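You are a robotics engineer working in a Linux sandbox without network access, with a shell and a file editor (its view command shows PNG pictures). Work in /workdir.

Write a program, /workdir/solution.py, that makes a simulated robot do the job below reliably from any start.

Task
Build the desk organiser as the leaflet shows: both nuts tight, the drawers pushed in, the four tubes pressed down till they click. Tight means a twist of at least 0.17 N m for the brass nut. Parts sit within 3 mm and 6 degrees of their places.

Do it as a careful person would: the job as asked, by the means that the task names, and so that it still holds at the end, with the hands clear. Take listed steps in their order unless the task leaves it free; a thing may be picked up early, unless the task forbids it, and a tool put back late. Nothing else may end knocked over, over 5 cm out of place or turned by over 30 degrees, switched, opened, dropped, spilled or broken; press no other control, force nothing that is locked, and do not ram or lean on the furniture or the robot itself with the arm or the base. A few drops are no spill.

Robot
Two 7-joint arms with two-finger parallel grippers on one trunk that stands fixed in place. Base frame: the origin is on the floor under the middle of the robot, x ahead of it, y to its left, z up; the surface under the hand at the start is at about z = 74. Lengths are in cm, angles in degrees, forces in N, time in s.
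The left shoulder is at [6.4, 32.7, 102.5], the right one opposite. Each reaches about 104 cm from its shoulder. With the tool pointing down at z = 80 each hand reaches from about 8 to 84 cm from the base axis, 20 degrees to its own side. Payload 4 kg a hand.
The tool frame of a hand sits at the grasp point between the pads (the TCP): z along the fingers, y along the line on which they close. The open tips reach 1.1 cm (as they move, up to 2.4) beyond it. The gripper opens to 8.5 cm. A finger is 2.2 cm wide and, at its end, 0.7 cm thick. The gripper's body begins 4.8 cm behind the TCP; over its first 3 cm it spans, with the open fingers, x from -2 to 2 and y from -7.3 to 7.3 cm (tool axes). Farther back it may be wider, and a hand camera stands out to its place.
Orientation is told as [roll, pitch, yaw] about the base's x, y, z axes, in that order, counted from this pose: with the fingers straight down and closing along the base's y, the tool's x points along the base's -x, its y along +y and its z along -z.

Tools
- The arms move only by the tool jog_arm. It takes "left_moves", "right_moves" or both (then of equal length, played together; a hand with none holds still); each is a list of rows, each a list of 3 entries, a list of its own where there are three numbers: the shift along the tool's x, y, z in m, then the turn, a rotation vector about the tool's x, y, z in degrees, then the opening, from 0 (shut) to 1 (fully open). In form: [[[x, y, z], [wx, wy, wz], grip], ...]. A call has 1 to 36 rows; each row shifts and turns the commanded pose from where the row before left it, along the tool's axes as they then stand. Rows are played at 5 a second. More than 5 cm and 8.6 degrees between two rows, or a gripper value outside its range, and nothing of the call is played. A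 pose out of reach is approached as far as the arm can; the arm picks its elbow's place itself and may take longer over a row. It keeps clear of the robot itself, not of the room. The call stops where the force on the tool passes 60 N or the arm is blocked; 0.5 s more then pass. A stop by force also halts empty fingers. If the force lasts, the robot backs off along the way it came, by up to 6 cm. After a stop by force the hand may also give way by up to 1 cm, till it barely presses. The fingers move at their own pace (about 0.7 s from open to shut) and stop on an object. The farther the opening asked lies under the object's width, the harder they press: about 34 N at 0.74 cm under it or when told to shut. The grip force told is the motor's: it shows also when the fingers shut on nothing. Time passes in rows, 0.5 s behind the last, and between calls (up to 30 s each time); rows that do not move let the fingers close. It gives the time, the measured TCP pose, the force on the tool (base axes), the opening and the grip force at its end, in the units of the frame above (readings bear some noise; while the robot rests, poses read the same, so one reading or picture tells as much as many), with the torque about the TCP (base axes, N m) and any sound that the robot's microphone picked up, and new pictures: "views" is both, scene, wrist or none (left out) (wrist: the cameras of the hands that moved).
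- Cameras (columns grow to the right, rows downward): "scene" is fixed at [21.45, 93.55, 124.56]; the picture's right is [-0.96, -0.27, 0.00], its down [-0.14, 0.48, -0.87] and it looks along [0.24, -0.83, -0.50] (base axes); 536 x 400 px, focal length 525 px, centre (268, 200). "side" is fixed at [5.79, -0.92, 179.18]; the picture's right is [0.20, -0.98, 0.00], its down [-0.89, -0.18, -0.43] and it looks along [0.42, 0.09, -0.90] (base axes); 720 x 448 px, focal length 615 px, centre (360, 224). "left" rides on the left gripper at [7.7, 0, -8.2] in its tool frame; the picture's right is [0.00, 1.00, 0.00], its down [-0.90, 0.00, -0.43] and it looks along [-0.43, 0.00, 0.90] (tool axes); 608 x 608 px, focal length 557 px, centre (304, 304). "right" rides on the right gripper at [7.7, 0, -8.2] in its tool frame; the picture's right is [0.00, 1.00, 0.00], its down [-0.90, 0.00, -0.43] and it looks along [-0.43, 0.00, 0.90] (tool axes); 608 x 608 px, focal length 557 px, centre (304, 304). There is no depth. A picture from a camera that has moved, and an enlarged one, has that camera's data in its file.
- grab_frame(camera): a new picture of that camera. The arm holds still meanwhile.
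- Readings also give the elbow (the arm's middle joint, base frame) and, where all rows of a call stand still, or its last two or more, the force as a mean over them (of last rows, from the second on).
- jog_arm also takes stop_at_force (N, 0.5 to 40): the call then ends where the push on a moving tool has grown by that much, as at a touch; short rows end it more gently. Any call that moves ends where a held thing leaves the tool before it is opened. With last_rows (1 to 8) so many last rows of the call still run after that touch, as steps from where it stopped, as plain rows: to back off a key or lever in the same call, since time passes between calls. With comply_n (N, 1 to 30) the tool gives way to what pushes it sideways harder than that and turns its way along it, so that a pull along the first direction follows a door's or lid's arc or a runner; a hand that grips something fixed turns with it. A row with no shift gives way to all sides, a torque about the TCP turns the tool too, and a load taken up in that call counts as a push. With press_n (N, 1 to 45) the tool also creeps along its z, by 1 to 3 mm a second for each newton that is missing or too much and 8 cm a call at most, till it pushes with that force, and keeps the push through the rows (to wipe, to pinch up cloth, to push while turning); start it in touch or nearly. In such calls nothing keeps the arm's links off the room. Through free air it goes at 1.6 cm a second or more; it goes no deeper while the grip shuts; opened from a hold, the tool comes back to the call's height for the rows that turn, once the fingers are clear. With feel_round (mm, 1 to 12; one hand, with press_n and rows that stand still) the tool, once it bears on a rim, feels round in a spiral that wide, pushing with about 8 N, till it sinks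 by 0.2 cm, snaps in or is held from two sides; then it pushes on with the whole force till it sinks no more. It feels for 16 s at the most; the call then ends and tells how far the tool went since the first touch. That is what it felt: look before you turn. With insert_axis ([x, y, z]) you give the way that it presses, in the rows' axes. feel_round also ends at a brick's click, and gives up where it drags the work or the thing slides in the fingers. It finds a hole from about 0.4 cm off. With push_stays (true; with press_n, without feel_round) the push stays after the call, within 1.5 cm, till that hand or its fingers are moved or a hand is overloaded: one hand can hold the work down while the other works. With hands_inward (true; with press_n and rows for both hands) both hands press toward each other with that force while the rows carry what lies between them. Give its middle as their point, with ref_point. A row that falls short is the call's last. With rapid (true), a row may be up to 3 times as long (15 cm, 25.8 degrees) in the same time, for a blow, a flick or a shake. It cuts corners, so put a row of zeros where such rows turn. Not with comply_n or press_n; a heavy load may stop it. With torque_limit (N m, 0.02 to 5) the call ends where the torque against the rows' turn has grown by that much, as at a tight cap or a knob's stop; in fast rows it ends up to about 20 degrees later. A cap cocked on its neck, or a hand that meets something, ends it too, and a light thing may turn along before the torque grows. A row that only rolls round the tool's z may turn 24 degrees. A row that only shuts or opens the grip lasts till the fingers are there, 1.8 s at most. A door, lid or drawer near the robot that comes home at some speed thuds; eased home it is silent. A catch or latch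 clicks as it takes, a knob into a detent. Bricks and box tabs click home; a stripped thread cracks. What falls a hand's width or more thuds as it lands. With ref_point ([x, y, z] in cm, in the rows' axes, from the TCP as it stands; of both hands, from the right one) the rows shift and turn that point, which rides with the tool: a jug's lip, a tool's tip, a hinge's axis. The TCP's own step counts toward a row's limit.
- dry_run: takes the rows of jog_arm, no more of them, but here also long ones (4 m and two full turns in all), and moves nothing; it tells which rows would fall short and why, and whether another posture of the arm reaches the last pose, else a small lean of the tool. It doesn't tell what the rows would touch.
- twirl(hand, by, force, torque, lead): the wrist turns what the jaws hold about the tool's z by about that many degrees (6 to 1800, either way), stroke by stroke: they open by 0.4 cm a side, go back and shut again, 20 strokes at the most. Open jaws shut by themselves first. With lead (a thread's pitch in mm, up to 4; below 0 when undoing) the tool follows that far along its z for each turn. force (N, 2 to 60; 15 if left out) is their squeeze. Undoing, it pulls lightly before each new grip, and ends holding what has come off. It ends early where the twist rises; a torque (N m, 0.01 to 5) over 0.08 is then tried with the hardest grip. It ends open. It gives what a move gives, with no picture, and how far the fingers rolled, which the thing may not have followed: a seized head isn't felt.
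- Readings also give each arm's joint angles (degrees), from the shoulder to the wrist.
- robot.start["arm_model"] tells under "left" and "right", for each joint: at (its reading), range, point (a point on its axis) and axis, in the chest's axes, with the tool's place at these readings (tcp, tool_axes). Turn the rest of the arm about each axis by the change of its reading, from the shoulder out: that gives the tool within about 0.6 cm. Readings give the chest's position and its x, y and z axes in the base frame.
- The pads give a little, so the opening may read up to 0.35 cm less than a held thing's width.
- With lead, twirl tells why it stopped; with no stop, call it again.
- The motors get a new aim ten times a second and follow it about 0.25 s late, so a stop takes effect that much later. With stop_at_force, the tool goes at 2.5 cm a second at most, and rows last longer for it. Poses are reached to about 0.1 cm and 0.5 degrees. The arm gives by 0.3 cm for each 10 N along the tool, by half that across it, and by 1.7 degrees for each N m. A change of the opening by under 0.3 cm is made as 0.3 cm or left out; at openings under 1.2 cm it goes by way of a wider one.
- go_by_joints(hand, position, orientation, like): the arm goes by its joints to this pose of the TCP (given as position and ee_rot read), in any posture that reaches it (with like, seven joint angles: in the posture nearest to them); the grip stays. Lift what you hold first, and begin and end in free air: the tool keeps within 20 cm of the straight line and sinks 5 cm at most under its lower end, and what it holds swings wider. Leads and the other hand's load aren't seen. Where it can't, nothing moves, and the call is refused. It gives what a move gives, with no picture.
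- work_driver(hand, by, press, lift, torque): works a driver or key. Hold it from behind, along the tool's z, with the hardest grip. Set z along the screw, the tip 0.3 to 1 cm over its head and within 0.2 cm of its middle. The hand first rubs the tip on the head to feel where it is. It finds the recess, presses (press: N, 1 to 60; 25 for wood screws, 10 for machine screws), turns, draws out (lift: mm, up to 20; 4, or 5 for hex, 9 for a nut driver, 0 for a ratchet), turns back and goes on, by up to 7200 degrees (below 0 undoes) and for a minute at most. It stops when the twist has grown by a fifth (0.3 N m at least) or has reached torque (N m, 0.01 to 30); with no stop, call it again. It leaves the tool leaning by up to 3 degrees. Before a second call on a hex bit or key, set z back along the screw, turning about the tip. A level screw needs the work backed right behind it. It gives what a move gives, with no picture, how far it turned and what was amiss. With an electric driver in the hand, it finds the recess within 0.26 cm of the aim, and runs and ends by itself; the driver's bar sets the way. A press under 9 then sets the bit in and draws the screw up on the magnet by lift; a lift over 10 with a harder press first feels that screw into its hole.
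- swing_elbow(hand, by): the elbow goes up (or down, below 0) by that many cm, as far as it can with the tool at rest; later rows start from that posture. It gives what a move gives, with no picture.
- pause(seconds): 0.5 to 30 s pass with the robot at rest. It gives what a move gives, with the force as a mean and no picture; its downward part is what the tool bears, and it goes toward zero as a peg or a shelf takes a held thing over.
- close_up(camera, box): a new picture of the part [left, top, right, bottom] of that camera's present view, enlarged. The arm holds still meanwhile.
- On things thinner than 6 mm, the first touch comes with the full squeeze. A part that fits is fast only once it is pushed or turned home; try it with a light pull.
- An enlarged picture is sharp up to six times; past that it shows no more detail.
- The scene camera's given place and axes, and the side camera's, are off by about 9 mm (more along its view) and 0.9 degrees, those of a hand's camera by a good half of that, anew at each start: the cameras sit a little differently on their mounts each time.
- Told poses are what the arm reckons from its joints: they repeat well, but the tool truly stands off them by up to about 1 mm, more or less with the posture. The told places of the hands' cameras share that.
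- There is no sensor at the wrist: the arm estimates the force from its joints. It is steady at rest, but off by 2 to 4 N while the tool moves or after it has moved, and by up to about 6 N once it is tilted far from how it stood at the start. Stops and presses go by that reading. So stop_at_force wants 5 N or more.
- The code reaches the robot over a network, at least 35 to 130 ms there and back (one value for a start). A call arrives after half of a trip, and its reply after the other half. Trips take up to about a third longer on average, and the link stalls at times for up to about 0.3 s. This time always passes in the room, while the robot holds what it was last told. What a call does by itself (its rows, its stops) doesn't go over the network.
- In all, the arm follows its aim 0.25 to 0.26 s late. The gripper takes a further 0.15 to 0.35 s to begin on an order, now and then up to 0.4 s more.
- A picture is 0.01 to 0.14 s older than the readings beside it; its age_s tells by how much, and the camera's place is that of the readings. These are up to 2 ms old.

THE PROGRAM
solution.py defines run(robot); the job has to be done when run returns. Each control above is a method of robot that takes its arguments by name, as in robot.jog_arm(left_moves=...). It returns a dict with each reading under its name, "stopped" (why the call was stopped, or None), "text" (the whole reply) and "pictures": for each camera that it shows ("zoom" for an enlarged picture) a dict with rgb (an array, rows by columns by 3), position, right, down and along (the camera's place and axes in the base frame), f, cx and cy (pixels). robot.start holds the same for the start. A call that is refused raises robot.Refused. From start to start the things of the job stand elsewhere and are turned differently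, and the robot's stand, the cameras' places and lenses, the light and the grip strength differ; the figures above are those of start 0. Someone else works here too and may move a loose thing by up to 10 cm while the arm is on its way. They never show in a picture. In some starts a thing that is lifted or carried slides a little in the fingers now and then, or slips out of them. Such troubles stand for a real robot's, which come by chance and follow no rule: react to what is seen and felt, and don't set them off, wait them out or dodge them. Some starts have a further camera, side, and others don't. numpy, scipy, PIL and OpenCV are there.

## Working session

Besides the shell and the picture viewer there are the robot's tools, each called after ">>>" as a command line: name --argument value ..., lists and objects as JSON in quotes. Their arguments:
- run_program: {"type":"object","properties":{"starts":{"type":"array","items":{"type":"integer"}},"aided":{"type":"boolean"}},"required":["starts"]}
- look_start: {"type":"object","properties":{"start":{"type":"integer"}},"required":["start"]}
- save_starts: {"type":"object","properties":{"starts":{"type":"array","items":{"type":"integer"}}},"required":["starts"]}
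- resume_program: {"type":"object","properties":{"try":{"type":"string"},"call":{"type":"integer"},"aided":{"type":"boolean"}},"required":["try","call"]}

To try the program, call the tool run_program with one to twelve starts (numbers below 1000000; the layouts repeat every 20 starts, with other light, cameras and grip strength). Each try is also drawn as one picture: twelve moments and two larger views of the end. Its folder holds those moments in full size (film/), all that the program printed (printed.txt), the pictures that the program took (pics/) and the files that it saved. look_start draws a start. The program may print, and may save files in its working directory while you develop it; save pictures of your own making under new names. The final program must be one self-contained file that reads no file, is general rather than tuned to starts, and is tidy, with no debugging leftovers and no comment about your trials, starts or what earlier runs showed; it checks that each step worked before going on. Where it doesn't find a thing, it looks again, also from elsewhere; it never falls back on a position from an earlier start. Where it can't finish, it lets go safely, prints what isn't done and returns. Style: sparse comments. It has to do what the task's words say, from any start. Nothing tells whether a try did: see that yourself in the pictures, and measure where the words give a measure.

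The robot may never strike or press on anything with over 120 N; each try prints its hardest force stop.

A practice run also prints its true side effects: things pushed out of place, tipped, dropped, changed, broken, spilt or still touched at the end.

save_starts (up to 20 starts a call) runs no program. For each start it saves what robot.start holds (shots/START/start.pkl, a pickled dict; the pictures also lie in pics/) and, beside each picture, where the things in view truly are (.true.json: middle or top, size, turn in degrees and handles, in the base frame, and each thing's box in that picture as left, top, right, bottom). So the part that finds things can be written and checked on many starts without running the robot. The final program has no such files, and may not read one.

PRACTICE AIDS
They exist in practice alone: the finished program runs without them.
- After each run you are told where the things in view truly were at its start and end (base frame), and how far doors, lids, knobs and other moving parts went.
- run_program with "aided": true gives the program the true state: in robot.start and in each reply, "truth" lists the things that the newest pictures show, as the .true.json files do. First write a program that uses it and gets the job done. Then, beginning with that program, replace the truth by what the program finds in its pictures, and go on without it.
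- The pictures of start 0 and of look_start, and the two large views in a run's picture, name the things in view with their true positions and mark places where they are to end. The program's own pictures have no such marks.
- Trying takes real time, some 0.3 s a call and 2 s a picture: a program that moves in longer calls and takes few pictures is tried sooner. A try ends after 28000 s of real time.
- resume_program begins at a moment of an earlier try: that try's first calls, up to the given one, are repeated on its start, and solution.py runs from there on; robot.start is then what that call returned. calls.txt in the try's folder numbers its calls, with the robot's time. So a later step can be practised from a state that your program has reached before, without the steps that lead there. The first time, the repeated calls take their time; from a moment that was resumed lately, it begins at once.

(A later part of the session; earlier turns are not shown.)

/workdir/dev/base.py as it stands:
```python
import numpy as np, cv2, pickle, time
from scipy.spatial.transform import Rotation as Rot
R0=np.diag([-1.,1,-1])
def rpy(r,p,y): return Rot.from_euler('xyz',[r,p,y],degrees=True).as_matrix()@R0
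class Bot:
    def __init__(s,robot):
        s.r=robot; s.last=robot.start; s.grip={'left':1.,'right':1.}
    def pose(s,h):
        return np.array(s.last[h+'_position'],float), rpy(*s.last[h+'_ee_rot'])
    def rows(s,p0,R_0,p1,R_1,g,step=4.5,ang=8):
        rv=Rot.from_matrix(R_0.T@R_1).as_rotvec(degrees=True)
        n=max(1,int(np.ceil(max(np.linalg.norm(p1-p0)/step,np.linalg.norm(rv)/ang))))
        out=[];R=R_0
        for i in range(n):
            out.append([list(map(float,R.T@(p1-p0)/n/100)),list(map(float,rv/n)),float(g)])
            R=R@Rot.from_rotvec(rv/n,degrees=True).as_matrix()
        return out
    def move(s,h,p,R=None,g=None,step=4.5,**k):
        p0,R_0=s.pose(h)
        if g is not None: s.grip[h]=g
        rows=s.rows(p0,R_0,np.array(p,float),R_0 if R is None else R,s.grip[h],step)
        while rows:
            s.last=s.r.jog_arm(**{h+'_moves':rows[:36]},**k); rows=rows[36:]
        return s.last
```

View /workdir/tmp/a.png

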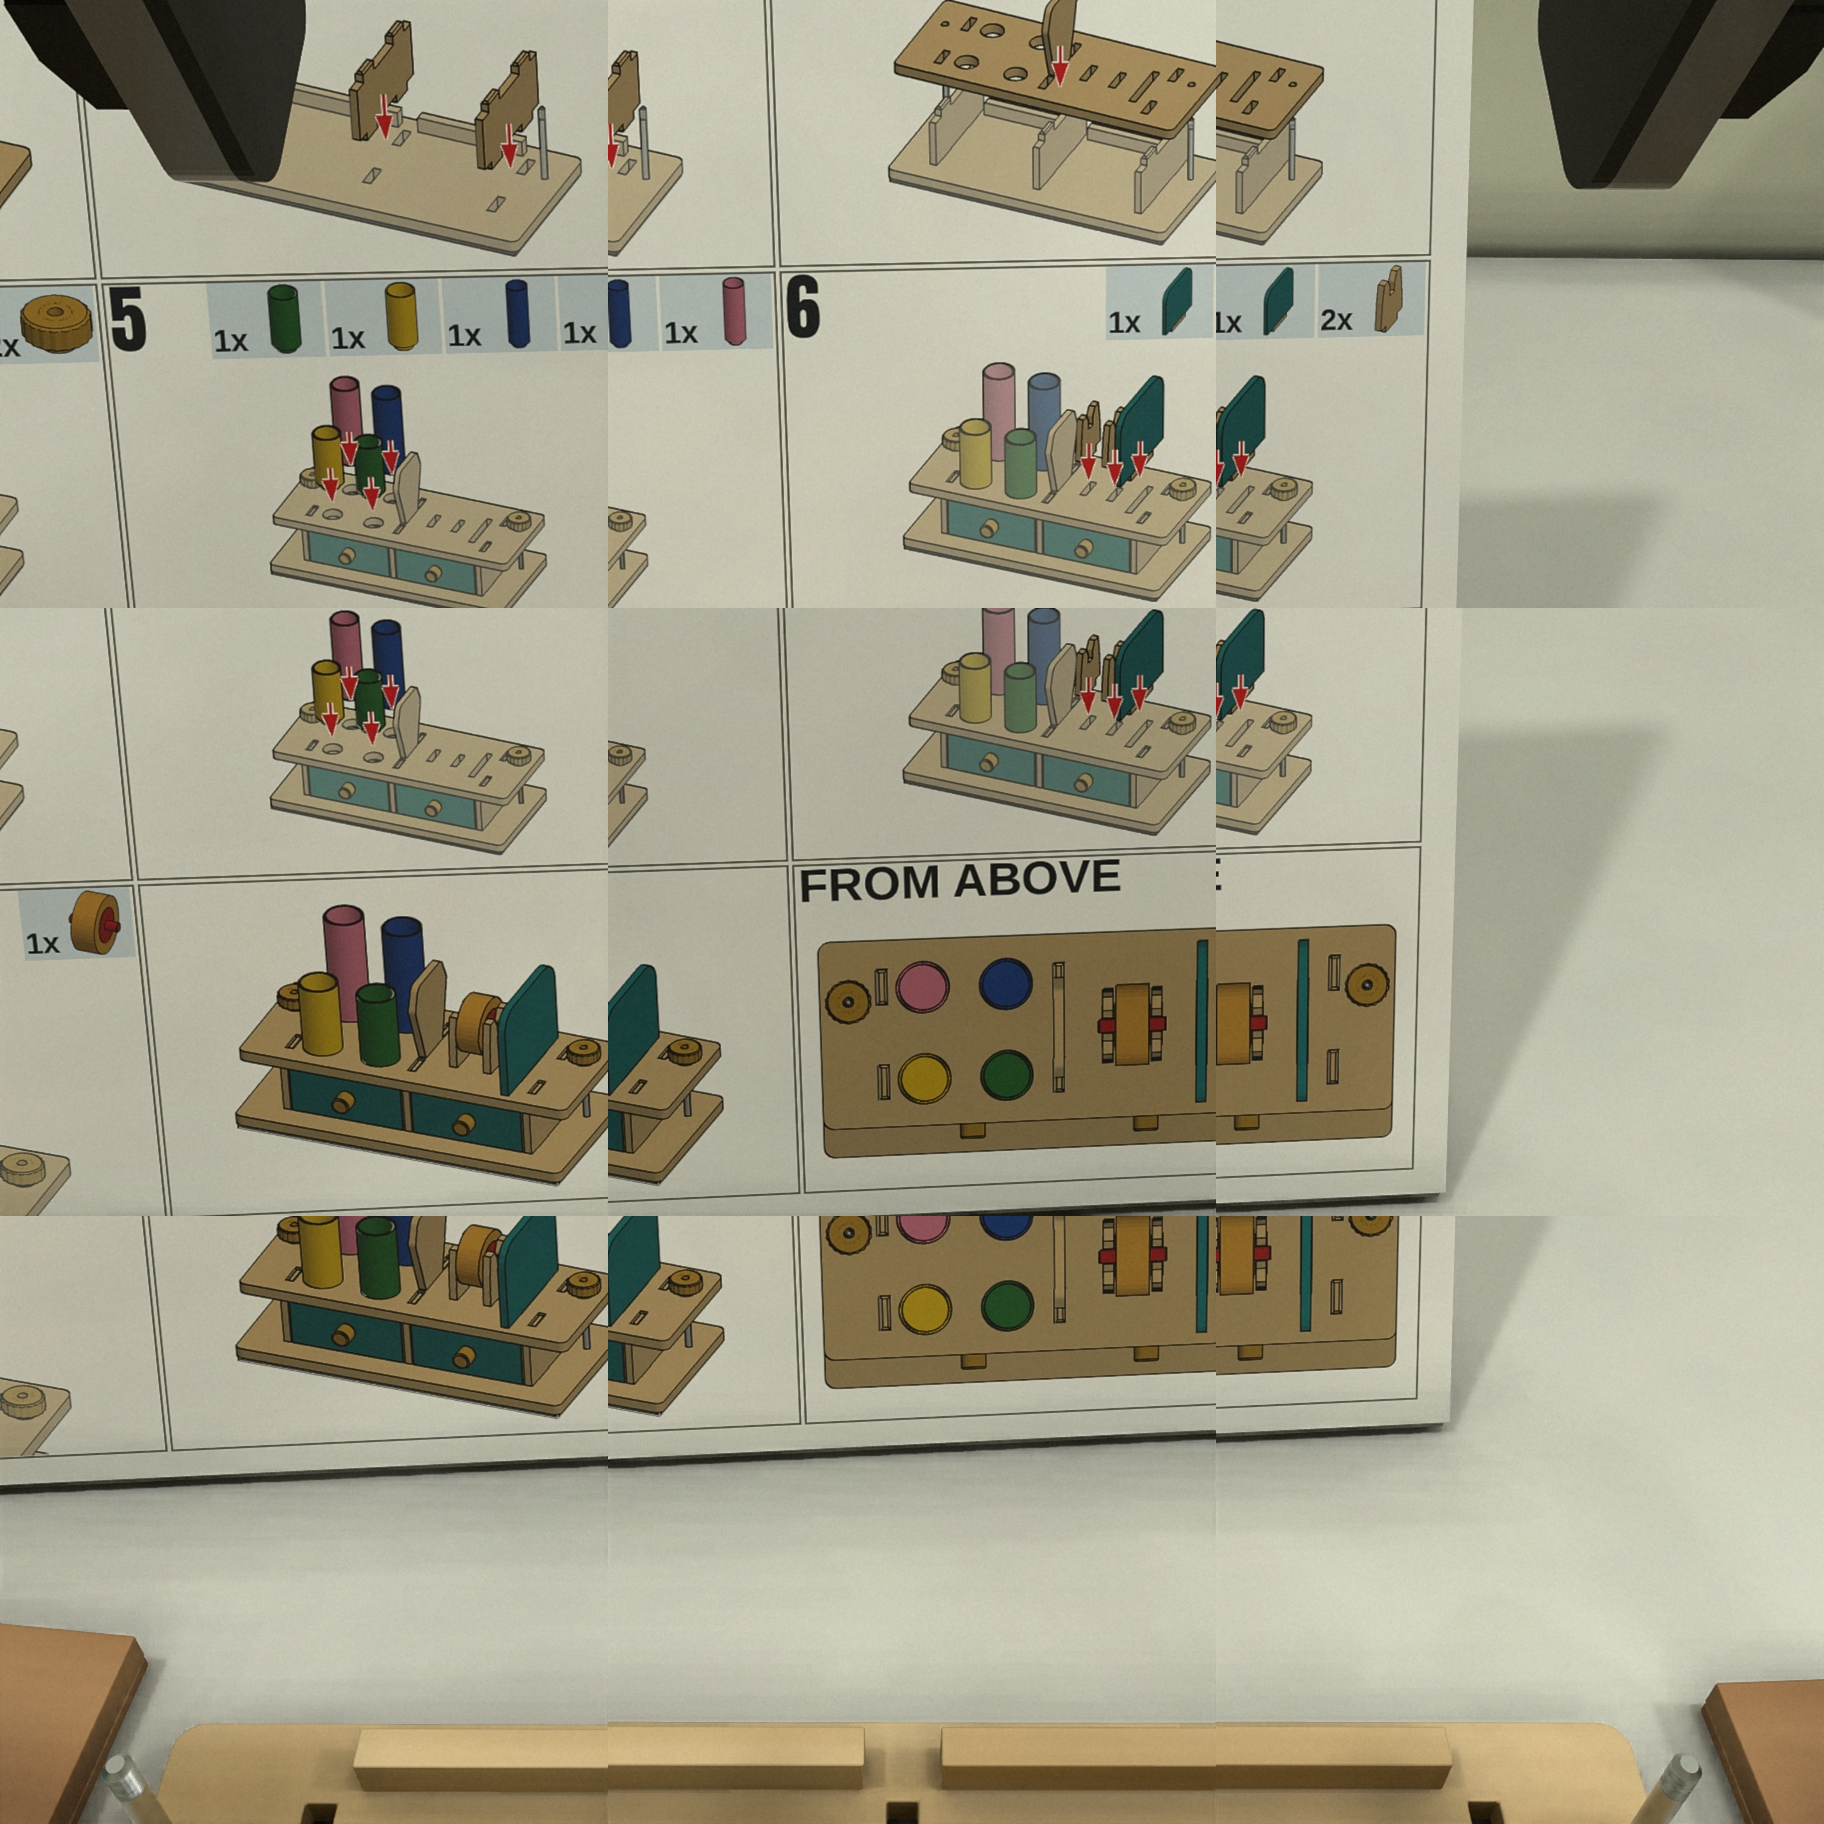

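View /workdir/tmp/b.png

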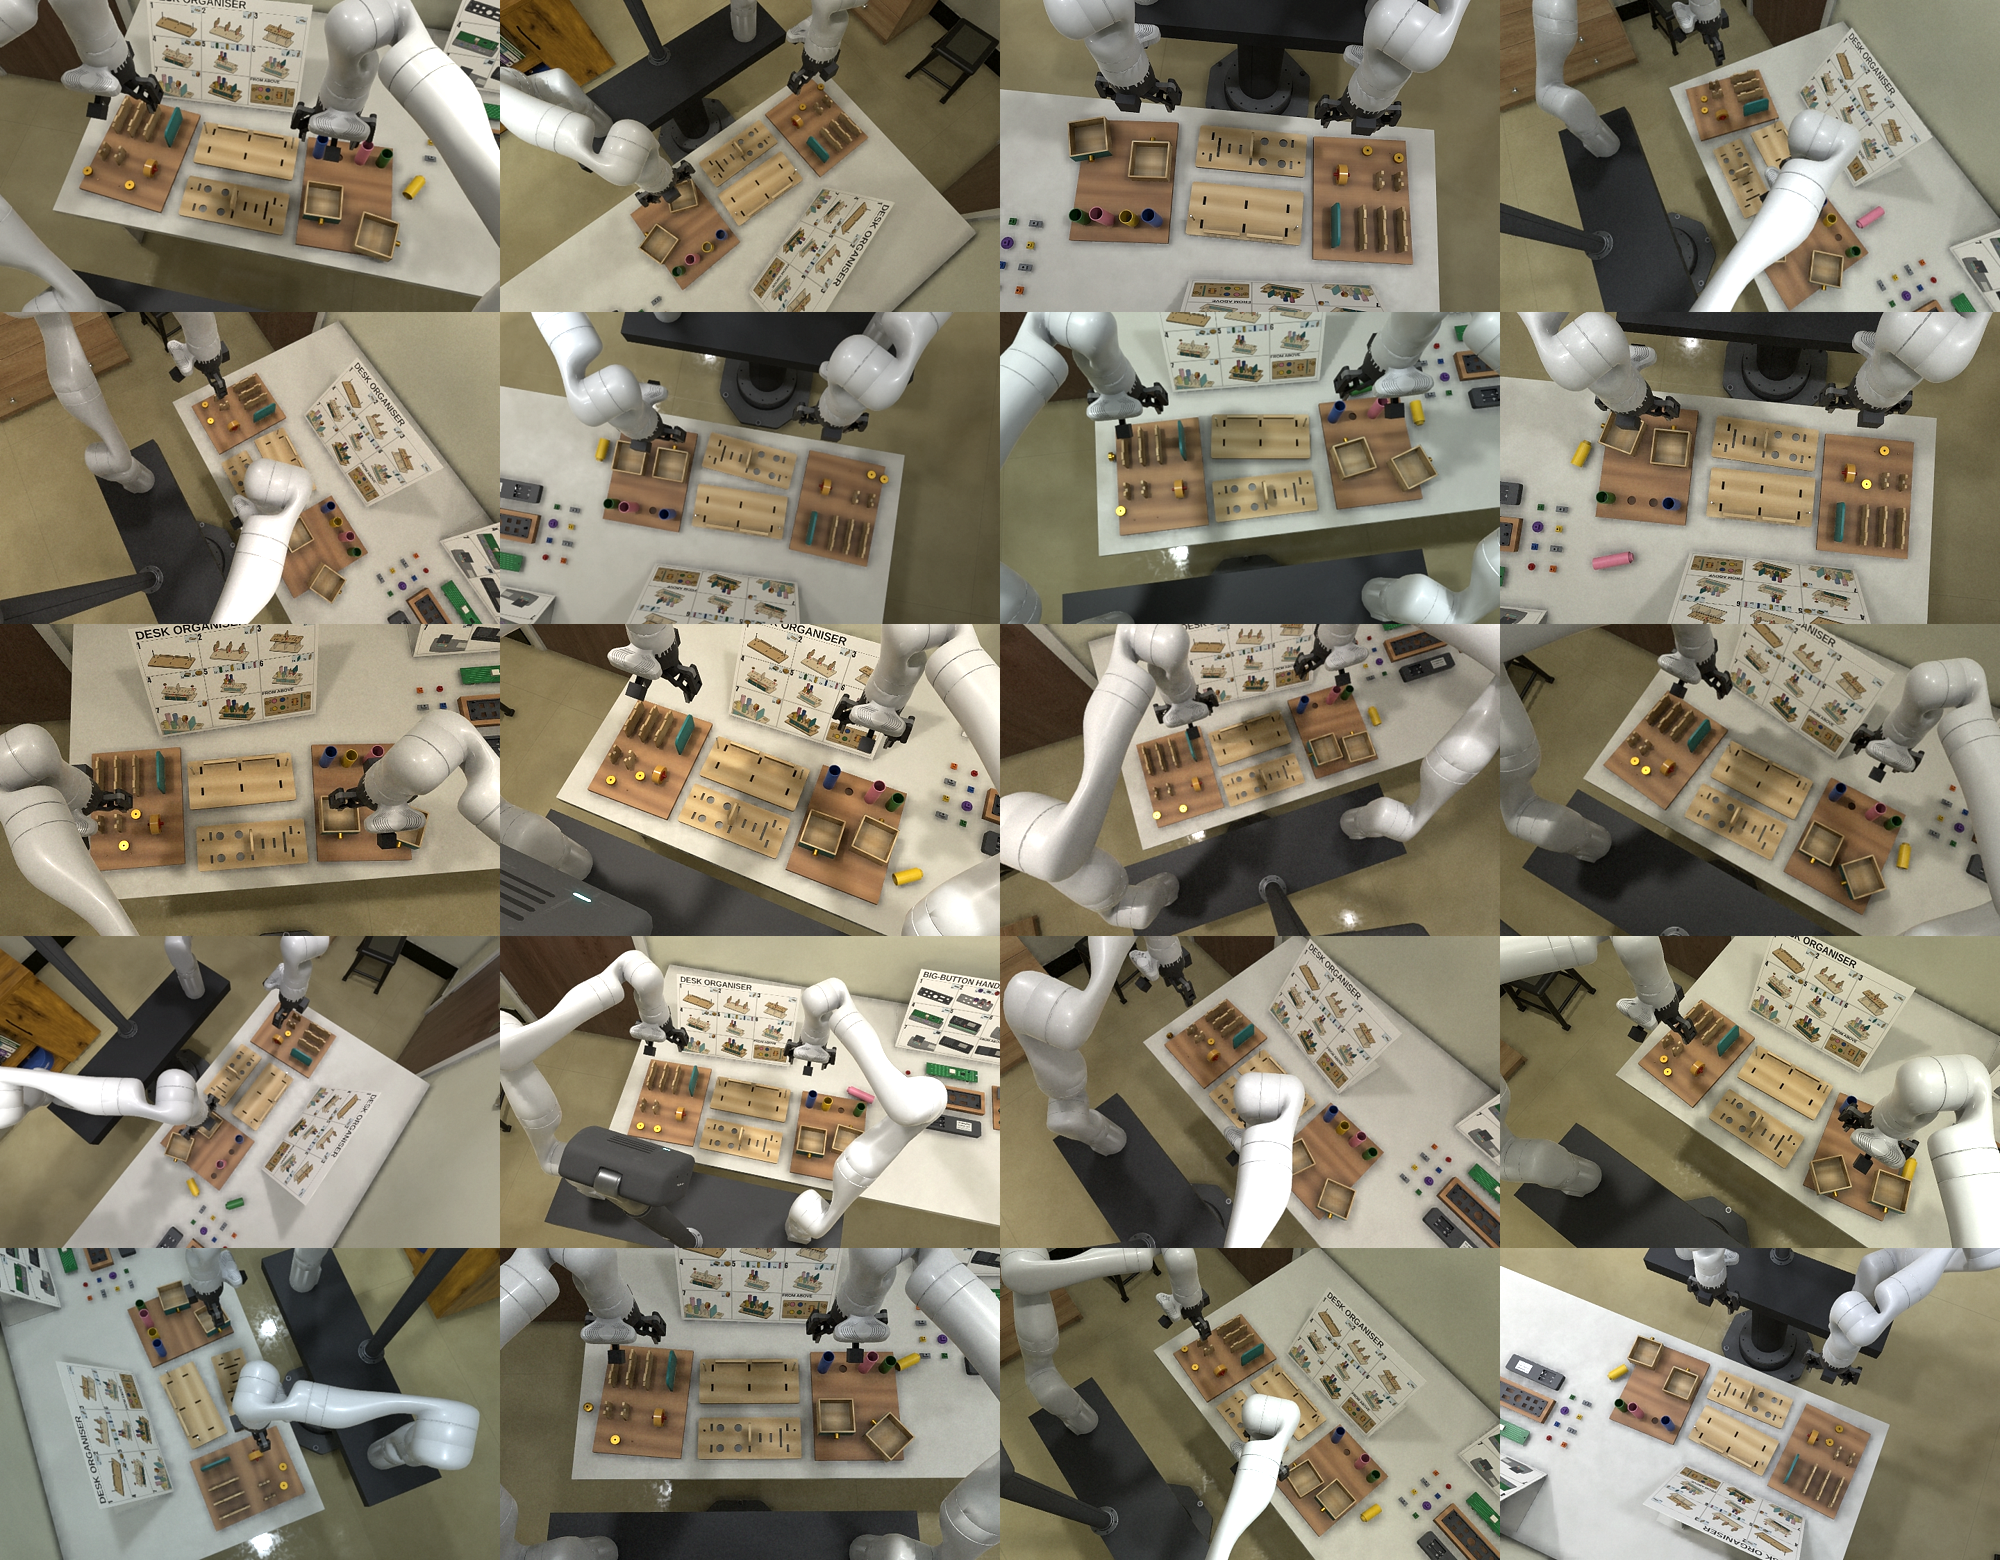

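```bash
cd /workdir; cat >> dev/base.py <<'E'
CAM_P=np.array([7.7,0,-8.2]); _a=np.radians(25.4)
CAM_R=np.array([[0,1,0],[-np.cos(_a),0,-np.sin(_a)],[-np.sin(_a),0,np.cos(_a)]]).T
def look_pose(target,dist,pitch=0,yaw=0,roll=0):
    R=Rot.from_euler('z',yaw,degrees=True).as_matrix()@rpy(roll,pitch,0)
    along=R@CAM_R[:,2]
    return np.array(target,float)-dist*along-R@CAM_P,R
def brief(r,h):
    return f"t={r['t']} p={r[h+'_position']} rot={r[h+'_ee_rot']} F={r[h+'_force']} T={r[h+'_ft_torque']} w={r[h+'_width']} gf={r[h+'_finger_force']} q={r[h+'_joint angles']} stop={r['stopped']}"
E
cat dev/base.py > solution.py; cat >> solution.py <<'E'
def run(robot):
    b=Bot(robot); out=[]
    def shot(h,tag,target,dist,pitch=0,yaw=0,roll=0,zoom=None):
        p,R=look_pose(target,dist,pitch,yaw,roll)
        b.move(h,p,R); r0=b.last
        r=b.move(h,p,R)
        r=robot.grab_frame(camera=h)
        print(tag,np.round(p,2),brief(r0,h)); print('   ',brief(b.last,h))
        out.append((tag,h,r['pictures'][h]))
        if zoom:
            z=304/zoom
            r=robot.close_up(camera=h,box=[304-z,304-z,304+z,304+z]); out.append((tag+'z',h,r['pictures']['zoom']))
        return r
    b.move('right',[45,-35,107])
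    for i,(pi,ya,ro,d) in enumerate([(25,0,0,34),(0,0,0,36),(25,-60,0,34),(0,-90,0,36),(10,40,0,36),(25,0,20,36),(25,0,-20,36),(10,-130,0,36)]):
        r=shot('left',f'cal{i}',[47,11,75],d,pi,ya,ro)
    print(r['text'],list(r))
    shot('left','deckL',[40,18,75],24,25,0,0,1.5)
    shot('left','deckR',[40,4,75],24,25,0,0,1.5)
    shot('left','floorL',[55.6,18,75],24,25,0,0,1.5)
    shot('left','floorR',[55.6,4,75],24,25,0,0,1.5)
    shot('left','handle',[40,11,78],26,-25,-90,0,2)
    shot('left','rod',[58,23,78],26,-20,0,0,3)
    shot('left','walltop',[58,42.3,78],26,25,0,0,1.6)
    shot('left','cheektop',[46.7,45.5,78],24,25,0,0,2.5)
    shot('left','wallside',[58.4,46.8,78],26,-30,-95,0,1.8)
    shot('left','cheekside',[46.9,47.8,78],24,-30,-95,0,3)
    shot('left','nutside',[40.9,50.7,76],24,-35,-95,0,5)
    shot('left','reel',[44.7,34.5,77],24,0,-5,0,3.5)
    shot('left','divider',[56.9,31.3,79],28,-15,-95,0,2)
    b.move('left',[44,35,108],rpy(0,0,0))
    for i,(pi,ya,ro,d) in enumerate([(25,0,0,34),(0,0,0,36),(25,60,0,34),(0,90,0,36),(10,130,0,36),(25,0,20,36),(25,0,-20,36)]):
        r=shot('right',f'cal{i}',[47,8,75],d,pi,ya,ro)
    shot('right','drawertop',[43.4,-11,78],24,25,0,0,1.8)
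    shot('right','drawerfront',[43.4,-11,77],26,-30,0,0,2)
    shot('right','drawerside',[43.4,-11,77],26,-15,90,0,2)
    shot('right','tubelie',[53.6,-33.9,75.5],24,25,59,0,2.5)
    shot('right','tubelie2',[53.6,-33.9,75.5],24,-10,100,0,2.5)
    shot('right','tubes',[58.3,-16,79],28,-20,0,0,1.3)
    pickle.dump(out,open('survey.pkl','wb'))
E
```

```text
(no output)
```

>>> run_program --starts '[0]'

```text
start 0: the program ran to its end; ended at 111 s after 123 calls; force stops 0; side effects: none; picture: runs/003_start0/film.png
truly, at the start (base frame, cm): organiser floor middle [55.6, 11.0, 77.6], turned -90.0 degrees; handled deck middle [40.0, 11.0, 77.9], turned -90.0 degrees; side wall middle [58.4, 46.8, 77.4], turned -95.0 degrees; side wall middle [57.9, 42.3, 77.4], turned -95.0 degrees; side wall middle [57.5, 37.8, 77.4], turned -95.0 degrees; little drawer middle [43.4, -11.0, 77.2], turned -88.0 degrees; little drawer middle [37.8, -25.2, 77.2], turned -9.0 degrees; forked cheek middle [46.9, 47.8, 77.1], turned -95.0 degrees; forked cheek middle [46.5, 43.4, 77.1], turned -95.0 degrees; tape reel middle [44.7, 34.5, 76.9], turned -95.0 degrees; note divider middle [56.9, 31.3, 78.6], turned -95.0 degrees; brass nut middle [40.9, 50.7, 76.0], turned -67.0 degrees; brass nut middle [39.2, 38.5, 76.0], turned -10.0 degrees; pencil tube middle [58.5, -19.3, 79.4], turned 92.0 degrees; pencil tube middle [58.0, -8.1, 79.4], turned 92.0 degrees; pencil tube middle [53.6, -33.9, 75.5], turned 149.0 degrees
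truly, at the end (base frame, cm): organiser floor middle [55.6, 11.0, 77.6], turned -90.0 degrees; handled deck middle [40.0, 11.0, 77.9], turned -90.0 degrees; side wall middle [58.4, 46.8, 77.4], turned -95.0 degrees; side wall middle [57.9, 42.3, 77.4], turned -95.0 degrees; side wall middle [57.5, 37.8, 77.4], turned -95.0 degrees; little drawer middle [43.4, -11.0, 77.2], turned -88.0 degrees; little drawer middle [37.8, -25.2, 77.2], turned -9.0 degrees; forked cheek middle [46.9, 47.8, 77.1], turned -95.0 degrees; forked cheek middle [46.5, 43.4, 77.1], turned -95.0 degrees; tape reel middle [44.7, 34.5, 76.9], turned -95.0 degrees; note divider middle [56.9, 31.3, 78.6], turned -95.0 degrees; brass nut middle [40.9, 50.7, 76.0], turned -67.0 degrees; brass nut middle [39.2, 38.5, 76.0], turned -10.0 degrees; pencil tube middle [58.5, -19.3, 79.4], turned 92.0 degrees; pencil tube middle [58.0, -8.1, 79.4], turned 92.0 degrees; pencil tube middle [53.6, -33.9, 75.5], turned 149.0 degrees
=0.1 q=[26.2, 67.3, -64.7, 19.5, 36.7, 117.4, 126.9] stop=None
    t=91.5 p=[49.67, 6.8, 99.05] rot=[3.0, 24.8, -0.3] F=[-2.2, -1.8, -1.1] T=[0.35, -0.27, -0.28] w=8.53 gf=0.1 q=[27.7, 66.5, -55.1, 17.7, 29.1, 117.6, 129.0] stop=None
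drawertop [ 46.75 -11.    91.31] t=93.4 p=[46.68, -10.95, 91.24] rot=[0.3, 24.9, 0.4] F=[-2.0, 0.1, 0.2] T=[0.1, -0.23, -0.13] w=8.53 gf=0.2 q=[-2.6, 57.1, -57.9, 68.9, 27.4, 93.1, 130.5] stop=None
    t=94.2 p=[46.76, -11.08, 91.36] rot=[0.1, 24.9, -0.2] F=[-1.8, -0.6, -0.8] T=[0.24, -0.14, -0.11] w=8.53 gf=0.2 q=[-2.7, 56.9, -57.8, 68.8, 27.3, 93.1, 130.2] stop=None
drawerfront [ 32.77 -11.    88.51] t=96.8 p=[32.79, -11.0, 88.53] rot=[-0.2, -29.8, 0.1] F=[2.0, 1.0, -0.3] T=[-0.12, 0.15, -0.13] w=8.53 gf=0.0 q=[33.0, 18.0, -35.7, 137.3, 72.3, 39.8, 51.0] stop=None
    t=97.6 p=[32.8, -10.97, 88.56] rot=[-0.2, -29.8, 0.1] F=[2.3, 1.3, -0.3] T=[-0.16, 0.13, -0.26] w=8.53 gf=0.0 q=[32.9, 18.0, -35.8, 137.2, 72.3, 39.7, 51.1] stop=None
drawerside [ 43.4  -18.29  90.87] t=102.2 p=[43.19, -18.22, 90.83] rot=[-0.5, -15.4, 88.5] F=[-0.8, 0.1, -0.1] T=[-0.05, -0.18, -0.25] w=8.53 gf=0.1 q=[-20.4, 95.4, -134.0, 112.0, 79.0, 117.2, 175.2] stop=None
    t=103.0 p=[43.18, -18.09, 90.82] rot=[-0.1, -15.1, 88.9] F=[-0.7, 0.0, -0.3] T=[-0.03, -0.26, -0.27] w=8.53 gf=0.1 q=[-20.0, 95.3, -133.8, 111.4, 78.8, 117.4, 175.6] stop=None
tubelie [ 55.32 -31.03  88.81] t=104.4 p=[47.0, -22.44, 90.14] rot=[2.1, -1.8, 78.3] F=[-1.6, 1.3, 0.2] T=[-0.15, -0.14, -0.17] w=8.53 gf=0.0 q=[-22.4, 87.3, -120.8, 101.0, 78.2, 117.6, 175.3] stop=None
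    t=105.2 p=[47.78, -23.26, 90.05] rot=[2.0, 1.2, 76.4] F=[-1.2, 0.4, -0.3] T=[-0.12, -0.21, -0.18] w=8.53 gf=0.1 q=[-22.4, 85.4, -117.7, 98.8, 78.1, 117.5, 175.5] stop=None
tubelie2 [ 54.45 -38.72  88.32] t=106.3 p=[47.81, -23.37, 89.96] rot=[1.9, 1.2, 76.4] F=[-0.9, 0.2, 0.1] T=[-0.1, -0.16, -0.07] w=8.53 gf=0.1 q=[-22.5, 85.5, -117.6, 98.9, 78.2, 117.5, 175.7] stop=None
    t=107.1 p=[47.73, -23.39, 89.95] rot=[1.9, 1.2, 76.4] F=[-0.7, -0.1, 0.0] T=[0.03, -0.14, -0.05] w=8.53 gf=0.1 q=[-22.6, 85.5, -117.7, 99.1, 78.1, 117.5, 175.5] stop=None
tubes [ 48.4  -16.    93.59] t=109.9 p=[48.41, -16.06, 93.63] rot=[0.1, -20.4, -0.3] F=[0.3, 0.6, -1.5] T=[-0.12, -0.2, -0.16] w=8.53 gf=0.0 q=[-20.8, 63.0, -101.9, 112.2, 81.0, 91.3, 85.7] stop=None
    t=110.7 p=[48.39, -15.96, 93.57] rot=[0.1, -19.9, -0.1] F=[-0.1, 1.2, -0.9] T=[-0.21, -0.1, -0.12] w=8.53 gf=0.0 q=[-20.6, 63.1, -101.8, 111.7, 80.6, 91.4, 86.3] stop=None
```

```bash
cd /workdir; ls runs/ runs/*/ | head -30
```

```text
runs/:
002_start0
003_start0

runs/002_start0/:
calls.txt
film
film.png
pics
printed.txt
solution.py

runs/003_start0/:
calls.txt
film
film.png
pics
printed.txt
solution.py
survey.pkl
```

```bash
cd /workdir; grep -v "^    t=" runs/003_start0/printed.txt | sed -E 's/F=.*gf=[0-9.]*//' | cut -c1-170 | head -48; cat > dev/mont.py <<'E'
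import pickle,sys,numpy as np,cv2
def mont(ims,cols,size=608,gain=1.5,out='tmp/a.png'):
    rows=(len(ims)+cols-1)//cols
    W=np.zeros((rows*size,cols*size,3),np.uint8)
    for i,(tag,im) in enumerate(ims):
        im=np.clip(im.astype(float)*gain,0,255).astype(np.uint8)
        s=size/max(im.shape[:2]); im=cv2.resize(im,None,fx=s,fy=s,interpolation=cv2.INTER_AREA) if s!=1 else im.copy()
        cv2.putText(im,str(tag),(5,20),0,.6,(255,0,255),2)
        W[(i//cols)*size:(i//cols)*size+im.shape[0],(i%cols)*size:(i%cols)*size+im.shape[1]]=im
    cv2.imwrite(out,W[...,::-1])
E
python3 -c "
import sys; sys.path.insert(0,'dev')
from mont import *
o=pickle.load(open('runs/003_start0/survey.pkl','rb'))
d={(t,h):p for t,h,p in o}
mont([(t,d[t,'left']['rgb']) for t in ['deckLz','deckRz','floorLz','floorRz','handlez','rodz','walltopz','cheektopz','wallsidez']],3,gain=1.3)
mont([(t,d[t,h]['rgb']) for t,h in [('cheeksidez','left'),('nutsidez','left'),('reelz','left'),('dividerz','left'),('drawertopz','right'),('drawerfrontz','right'),('drawersidez','right'),('tubelie','right'),('tubesz','right')]],3,gain=1.3,out='tmp/b.png')
"
```

```text
cal0 [50.28 11.   98.31] t=4.8 p=[50.35, 11.18, 98.39] rot=[-0.1, 24.8, 0.0]  q=[174.9, -63.8, 99.1, 55.0, 43.0, 113.1, 124.9] stop=None
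cal1 [39.26 11.   99.32] t=8.6 p=[39.42, 10.94, 99.36] rot=[0.2, 0.2, 0.1]  q=[160.9, -47.7, 84.6, 99.6, 47.4, 87.7, 98.2] stop=None
cal2 [48.64  8.16 98.31] t=11.9 p=[44.11, 9.57, 98.72] rot=[3.3, 13.0, -30.9]  q=[175.3, -57.6, 91.5, 78.3, 51.1, 106.6, 135.5] stop=None
cal3 [47.   18.74 99.32] t=14.8 p=[46.51, 17.08, 99.19] rot=[-0.7, 2.5, -79.4]  q=[162.8, -71.6, 63.0, 91.6, 67.8, 117.3, 175.4] stop=None
cal4 [ 44.39   8.81 100.29] t=19.3 p=[44.45, 8.81, 100.26] rot=[-0.4, 9.9, 40.4]  q=[162.2, -49.2, 93.8, 86.0, 39.8, 86.5, 73.2] stop=None
cal5 [49.64  2.68 98.98] t=21.4 p=[46.18, 6.82, 99.91] rot=[7.4, 13.3, 26.5]  q=[175.2, -58.5, 93.9, 68.9, 45.3, 104.5, 86.6] stop=None
cal6 [49.64 19.32 98.98] t=24.0 p=[49.64, 19.34, 98.94] rot=[-20.3, 25.1, -0.2]  q=[150.5, -72.3, 78.3, 71.7, 43.2, 105.4, 120.4] stop=None
cal7 [ 49.19  13.61 100.29] t=27.3 p=[49.31, 16.57, 99.54] rot=[-15.6, 12.1, -60.6]  q=[166.7, -66.6, 82.7, 66.5, 53.9, 117.3, 175.4] stop=None
taken ['stopped', 'text', 'taken', 'pictures']
deckL [43.35 18.   88.31] t=30.4 p=[43.33, 18.01, 88.34] rot=[0.1, 24.8, 0.3]  q=[158.3, -67.9, 97.1, 87.4, 45.4, 95.8, 116.4] stop=None
deckR [43.35  4.   88.31] t=32.8 p=[43.57, 5.22, 88.3] rot=[-0.2, 25.2, 0.4]  q=[175.5, -72.3, 95.3, 74.8, 47.8, 98.1, 108.6] stop=None
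floorL [58.95 18.   88.31] t=35.6 p=[58.78, 18.11, 88.3] rot=[-0.1, 25.2, 0.1]  q=[173.3, -76.2, 98.4, 42.6, 58.7, 114.6, 140.3] stop=None
floorR [58.95  4.   88.31] t=37.7 p=[58.93, 16.25, 88.28] rot=[-0.2, 24.7, 0.1]  q=[175.5, -79.0, 89.7, 40.8, 66.3, 117.6, 137.7] stop=None
handle [40.   20.59 90.4 ] t=42.2 p=[39.82, 20.59, 90.38] rot=[-0.1, -25.1, -89.6]  q=[151.1, -103.3, 35.8, 121.9, 72.0, 117.4, 175.1] stop=None
rod [49.53 23.   91.18] t=46.2 p=[49.57, 22.92, 91.28] rot=[-0.2, -20.1, 0.1]  q=[146.3, -71.4, 71.3, 119.8, 84.7, 95.6, 91.5] stop=None
walltop [61.33 42.3  93.31] t=49.9 p=[61.18, 42.05, 93.28] rot=[-0.2, 24.4, 0.0]  q=[159.8, -67.2, 126.5, 30.7, 45.8, 117.4, 175.2] stop=None
cheektop [50.05 45.5  91.31] t=53.1 p=[50.25, 45.65, 91.53] rot=[0.3, 25.7, 0.0]  q=[141.0, -56.8, 122.5, 68.9, 40.1, 102.1, 165.3] stop=None
wallside [59.33 57.39 89.51] t=56.6 p=[52.45, 48.64, 90.84] rot=[-9.9, 11.2, -26.4]  q=[129.9, -78.9, 75.9, 73.6, 72.0, 117.3, 175.4] stop=None
cheekside [47.68 56.75 88.38] t=58.4 p=[52.34, 48.59, 90.78] rot=[-9.6, 11.1, -26.7]  q=[129.8, -78.8, 75.9, 74.2, 72.0, 117.1, 175.3] stop=None
nutside [41.76 60.52 85.55] t=60.2 p=[52.18, 48.6, 90.65] rot=[-9.6, 10.4, -27.2]  q=[129.3, -79.5, 74.7, 75.3, 72.6, 117.3, 175.2] stop=None
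reel [42.12 34.73 90.48] t=62.9 p=[42.12, 34.74, 90.5] rot=[0.3, 0.1, -5.0]  q=[123.0, -47.2, 93.4, 115.9, 51.2, 70.6, 134.3] stop=None
divider [57.65 39.85 94.4 ] t=66.4 p=[50.46, 37.47, 92.58] rot=[-3.3, -8.3, -53.0]  q=[133.3, -88.3, 53.1, 99.6, 77.8, 117.4, 175.2] stop=None
cal0 [50.28  8.   98.31] t=72.7 p=[49.99, 5.75, 98.6] rot=[0.0, 23.6, 0.0]  q=[31.9, 63.6, -18.6, 17.3, 0.8, 118.0, 137.2] stop=None
cal1 [39.26  8.   99.32] t=75.4 p=[39.22, 7.95, 99.32] rot=[0.5, -0.1, -0.2]  q=[40.9, 33.0, -17.4, 72.6, 9.5, 75.4, 121.8] stop=None
cal2 [48.64 10.84 98.31] t=78.5 p=[45.59, 10.0, 98.56] rot=[-3.2, 17.4, 40.3]  q=[46.2, 61.5, -10.0, 19.0, 9.4, 117.4, 171.4] stop=None
cal3 [47.    0.26 99.32] t=82.1 p=[46.72, 2.22, 99.06] rot=[0.6, 3.6, 80.0]  q=[14.7, 71.2, -108.2, 64.3, 78.7, 117.5, 175.2] stop=None
cal4 [ 49.19   5.39 100.29] t=83.8 p=[46.5, 2.06, 99.13] rot=[0.4, 3.0, 81.3]  q=[14.0, 71.1, -108.4, 65.9, 78.4, 116.9, 175.7] stop=None
cal5 [49.64 -0.32 98.98] t=87.7 p=[49.59, -0.36, 98.95] rot=[19.9, 24.9, 0.3]  q=[-3.0, 69.7, -92.5, 57.0, 42.4, 97.6, 113.9] stop=None
cal6 [49.64 16.32 98.98] t=90.5 p=[49.61, 6.66, 99.02] rot=[3.5, 24.9, -0.1]  q=[26.2, 67.3, -64.7, 19.5, 36.7, 117.4, 126.9] stop=None
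drawertop [ 46.75 -11.    91.31] t=93.4 p=[46.68, -10.95, 91.24] rot=[0.3, 24.9, 0.4]  q=[-2.6, 57.1, -57.9, 68.9, 27.4, 93.1, 130.5] stop=None
drawerfront [ 32.77 -11.    88.51] t=96.8 p=[32.79, -11.0, 88.53] rot=[-0.2, -29.8, 0.1]  q=[33.0, 18.0, -35.7, 137.3, 72.3, 39.8, 51.0] stop=None
drawerside [ 43.4  -18.29  90.87] t=102.2 p=[43.19, -18.22, 90.83] rot=[-0.5, -15.4, 88.5]  q=[-20.4, 95.4, -134.0, 112.0, 79.0, 117.2, 175.2] stop=None
tubelie [ 55.32 -31.03  88.81] t=104.4 p=[47.0, -22.44, 90.14] rot=[2.1, -1.8, 78.3]  q=[-22.4, 87.3, -120.8, 101.0, 78.2, 117.6, 175.3] stop=None
tubelie2 [ 54.45 -38.72  88.32] t=106.3 p=[47.81, -23.37, 89.96] rot=[1.9, 1.2, 76.4]  q=[-22.5, 85.5, -117.6, 98.9, 78.2, 117.5, 175.7] stop=None
tubes [ 48.4  -16.    93.59] t=109.9 p=[48.41, -16.06, 93.63] rot=[0.1, -20.4, -0.3]  q=[-20.8, 63.0, -101.9, 112.2, 81.0, 91.3, 85.7] stop=None
```

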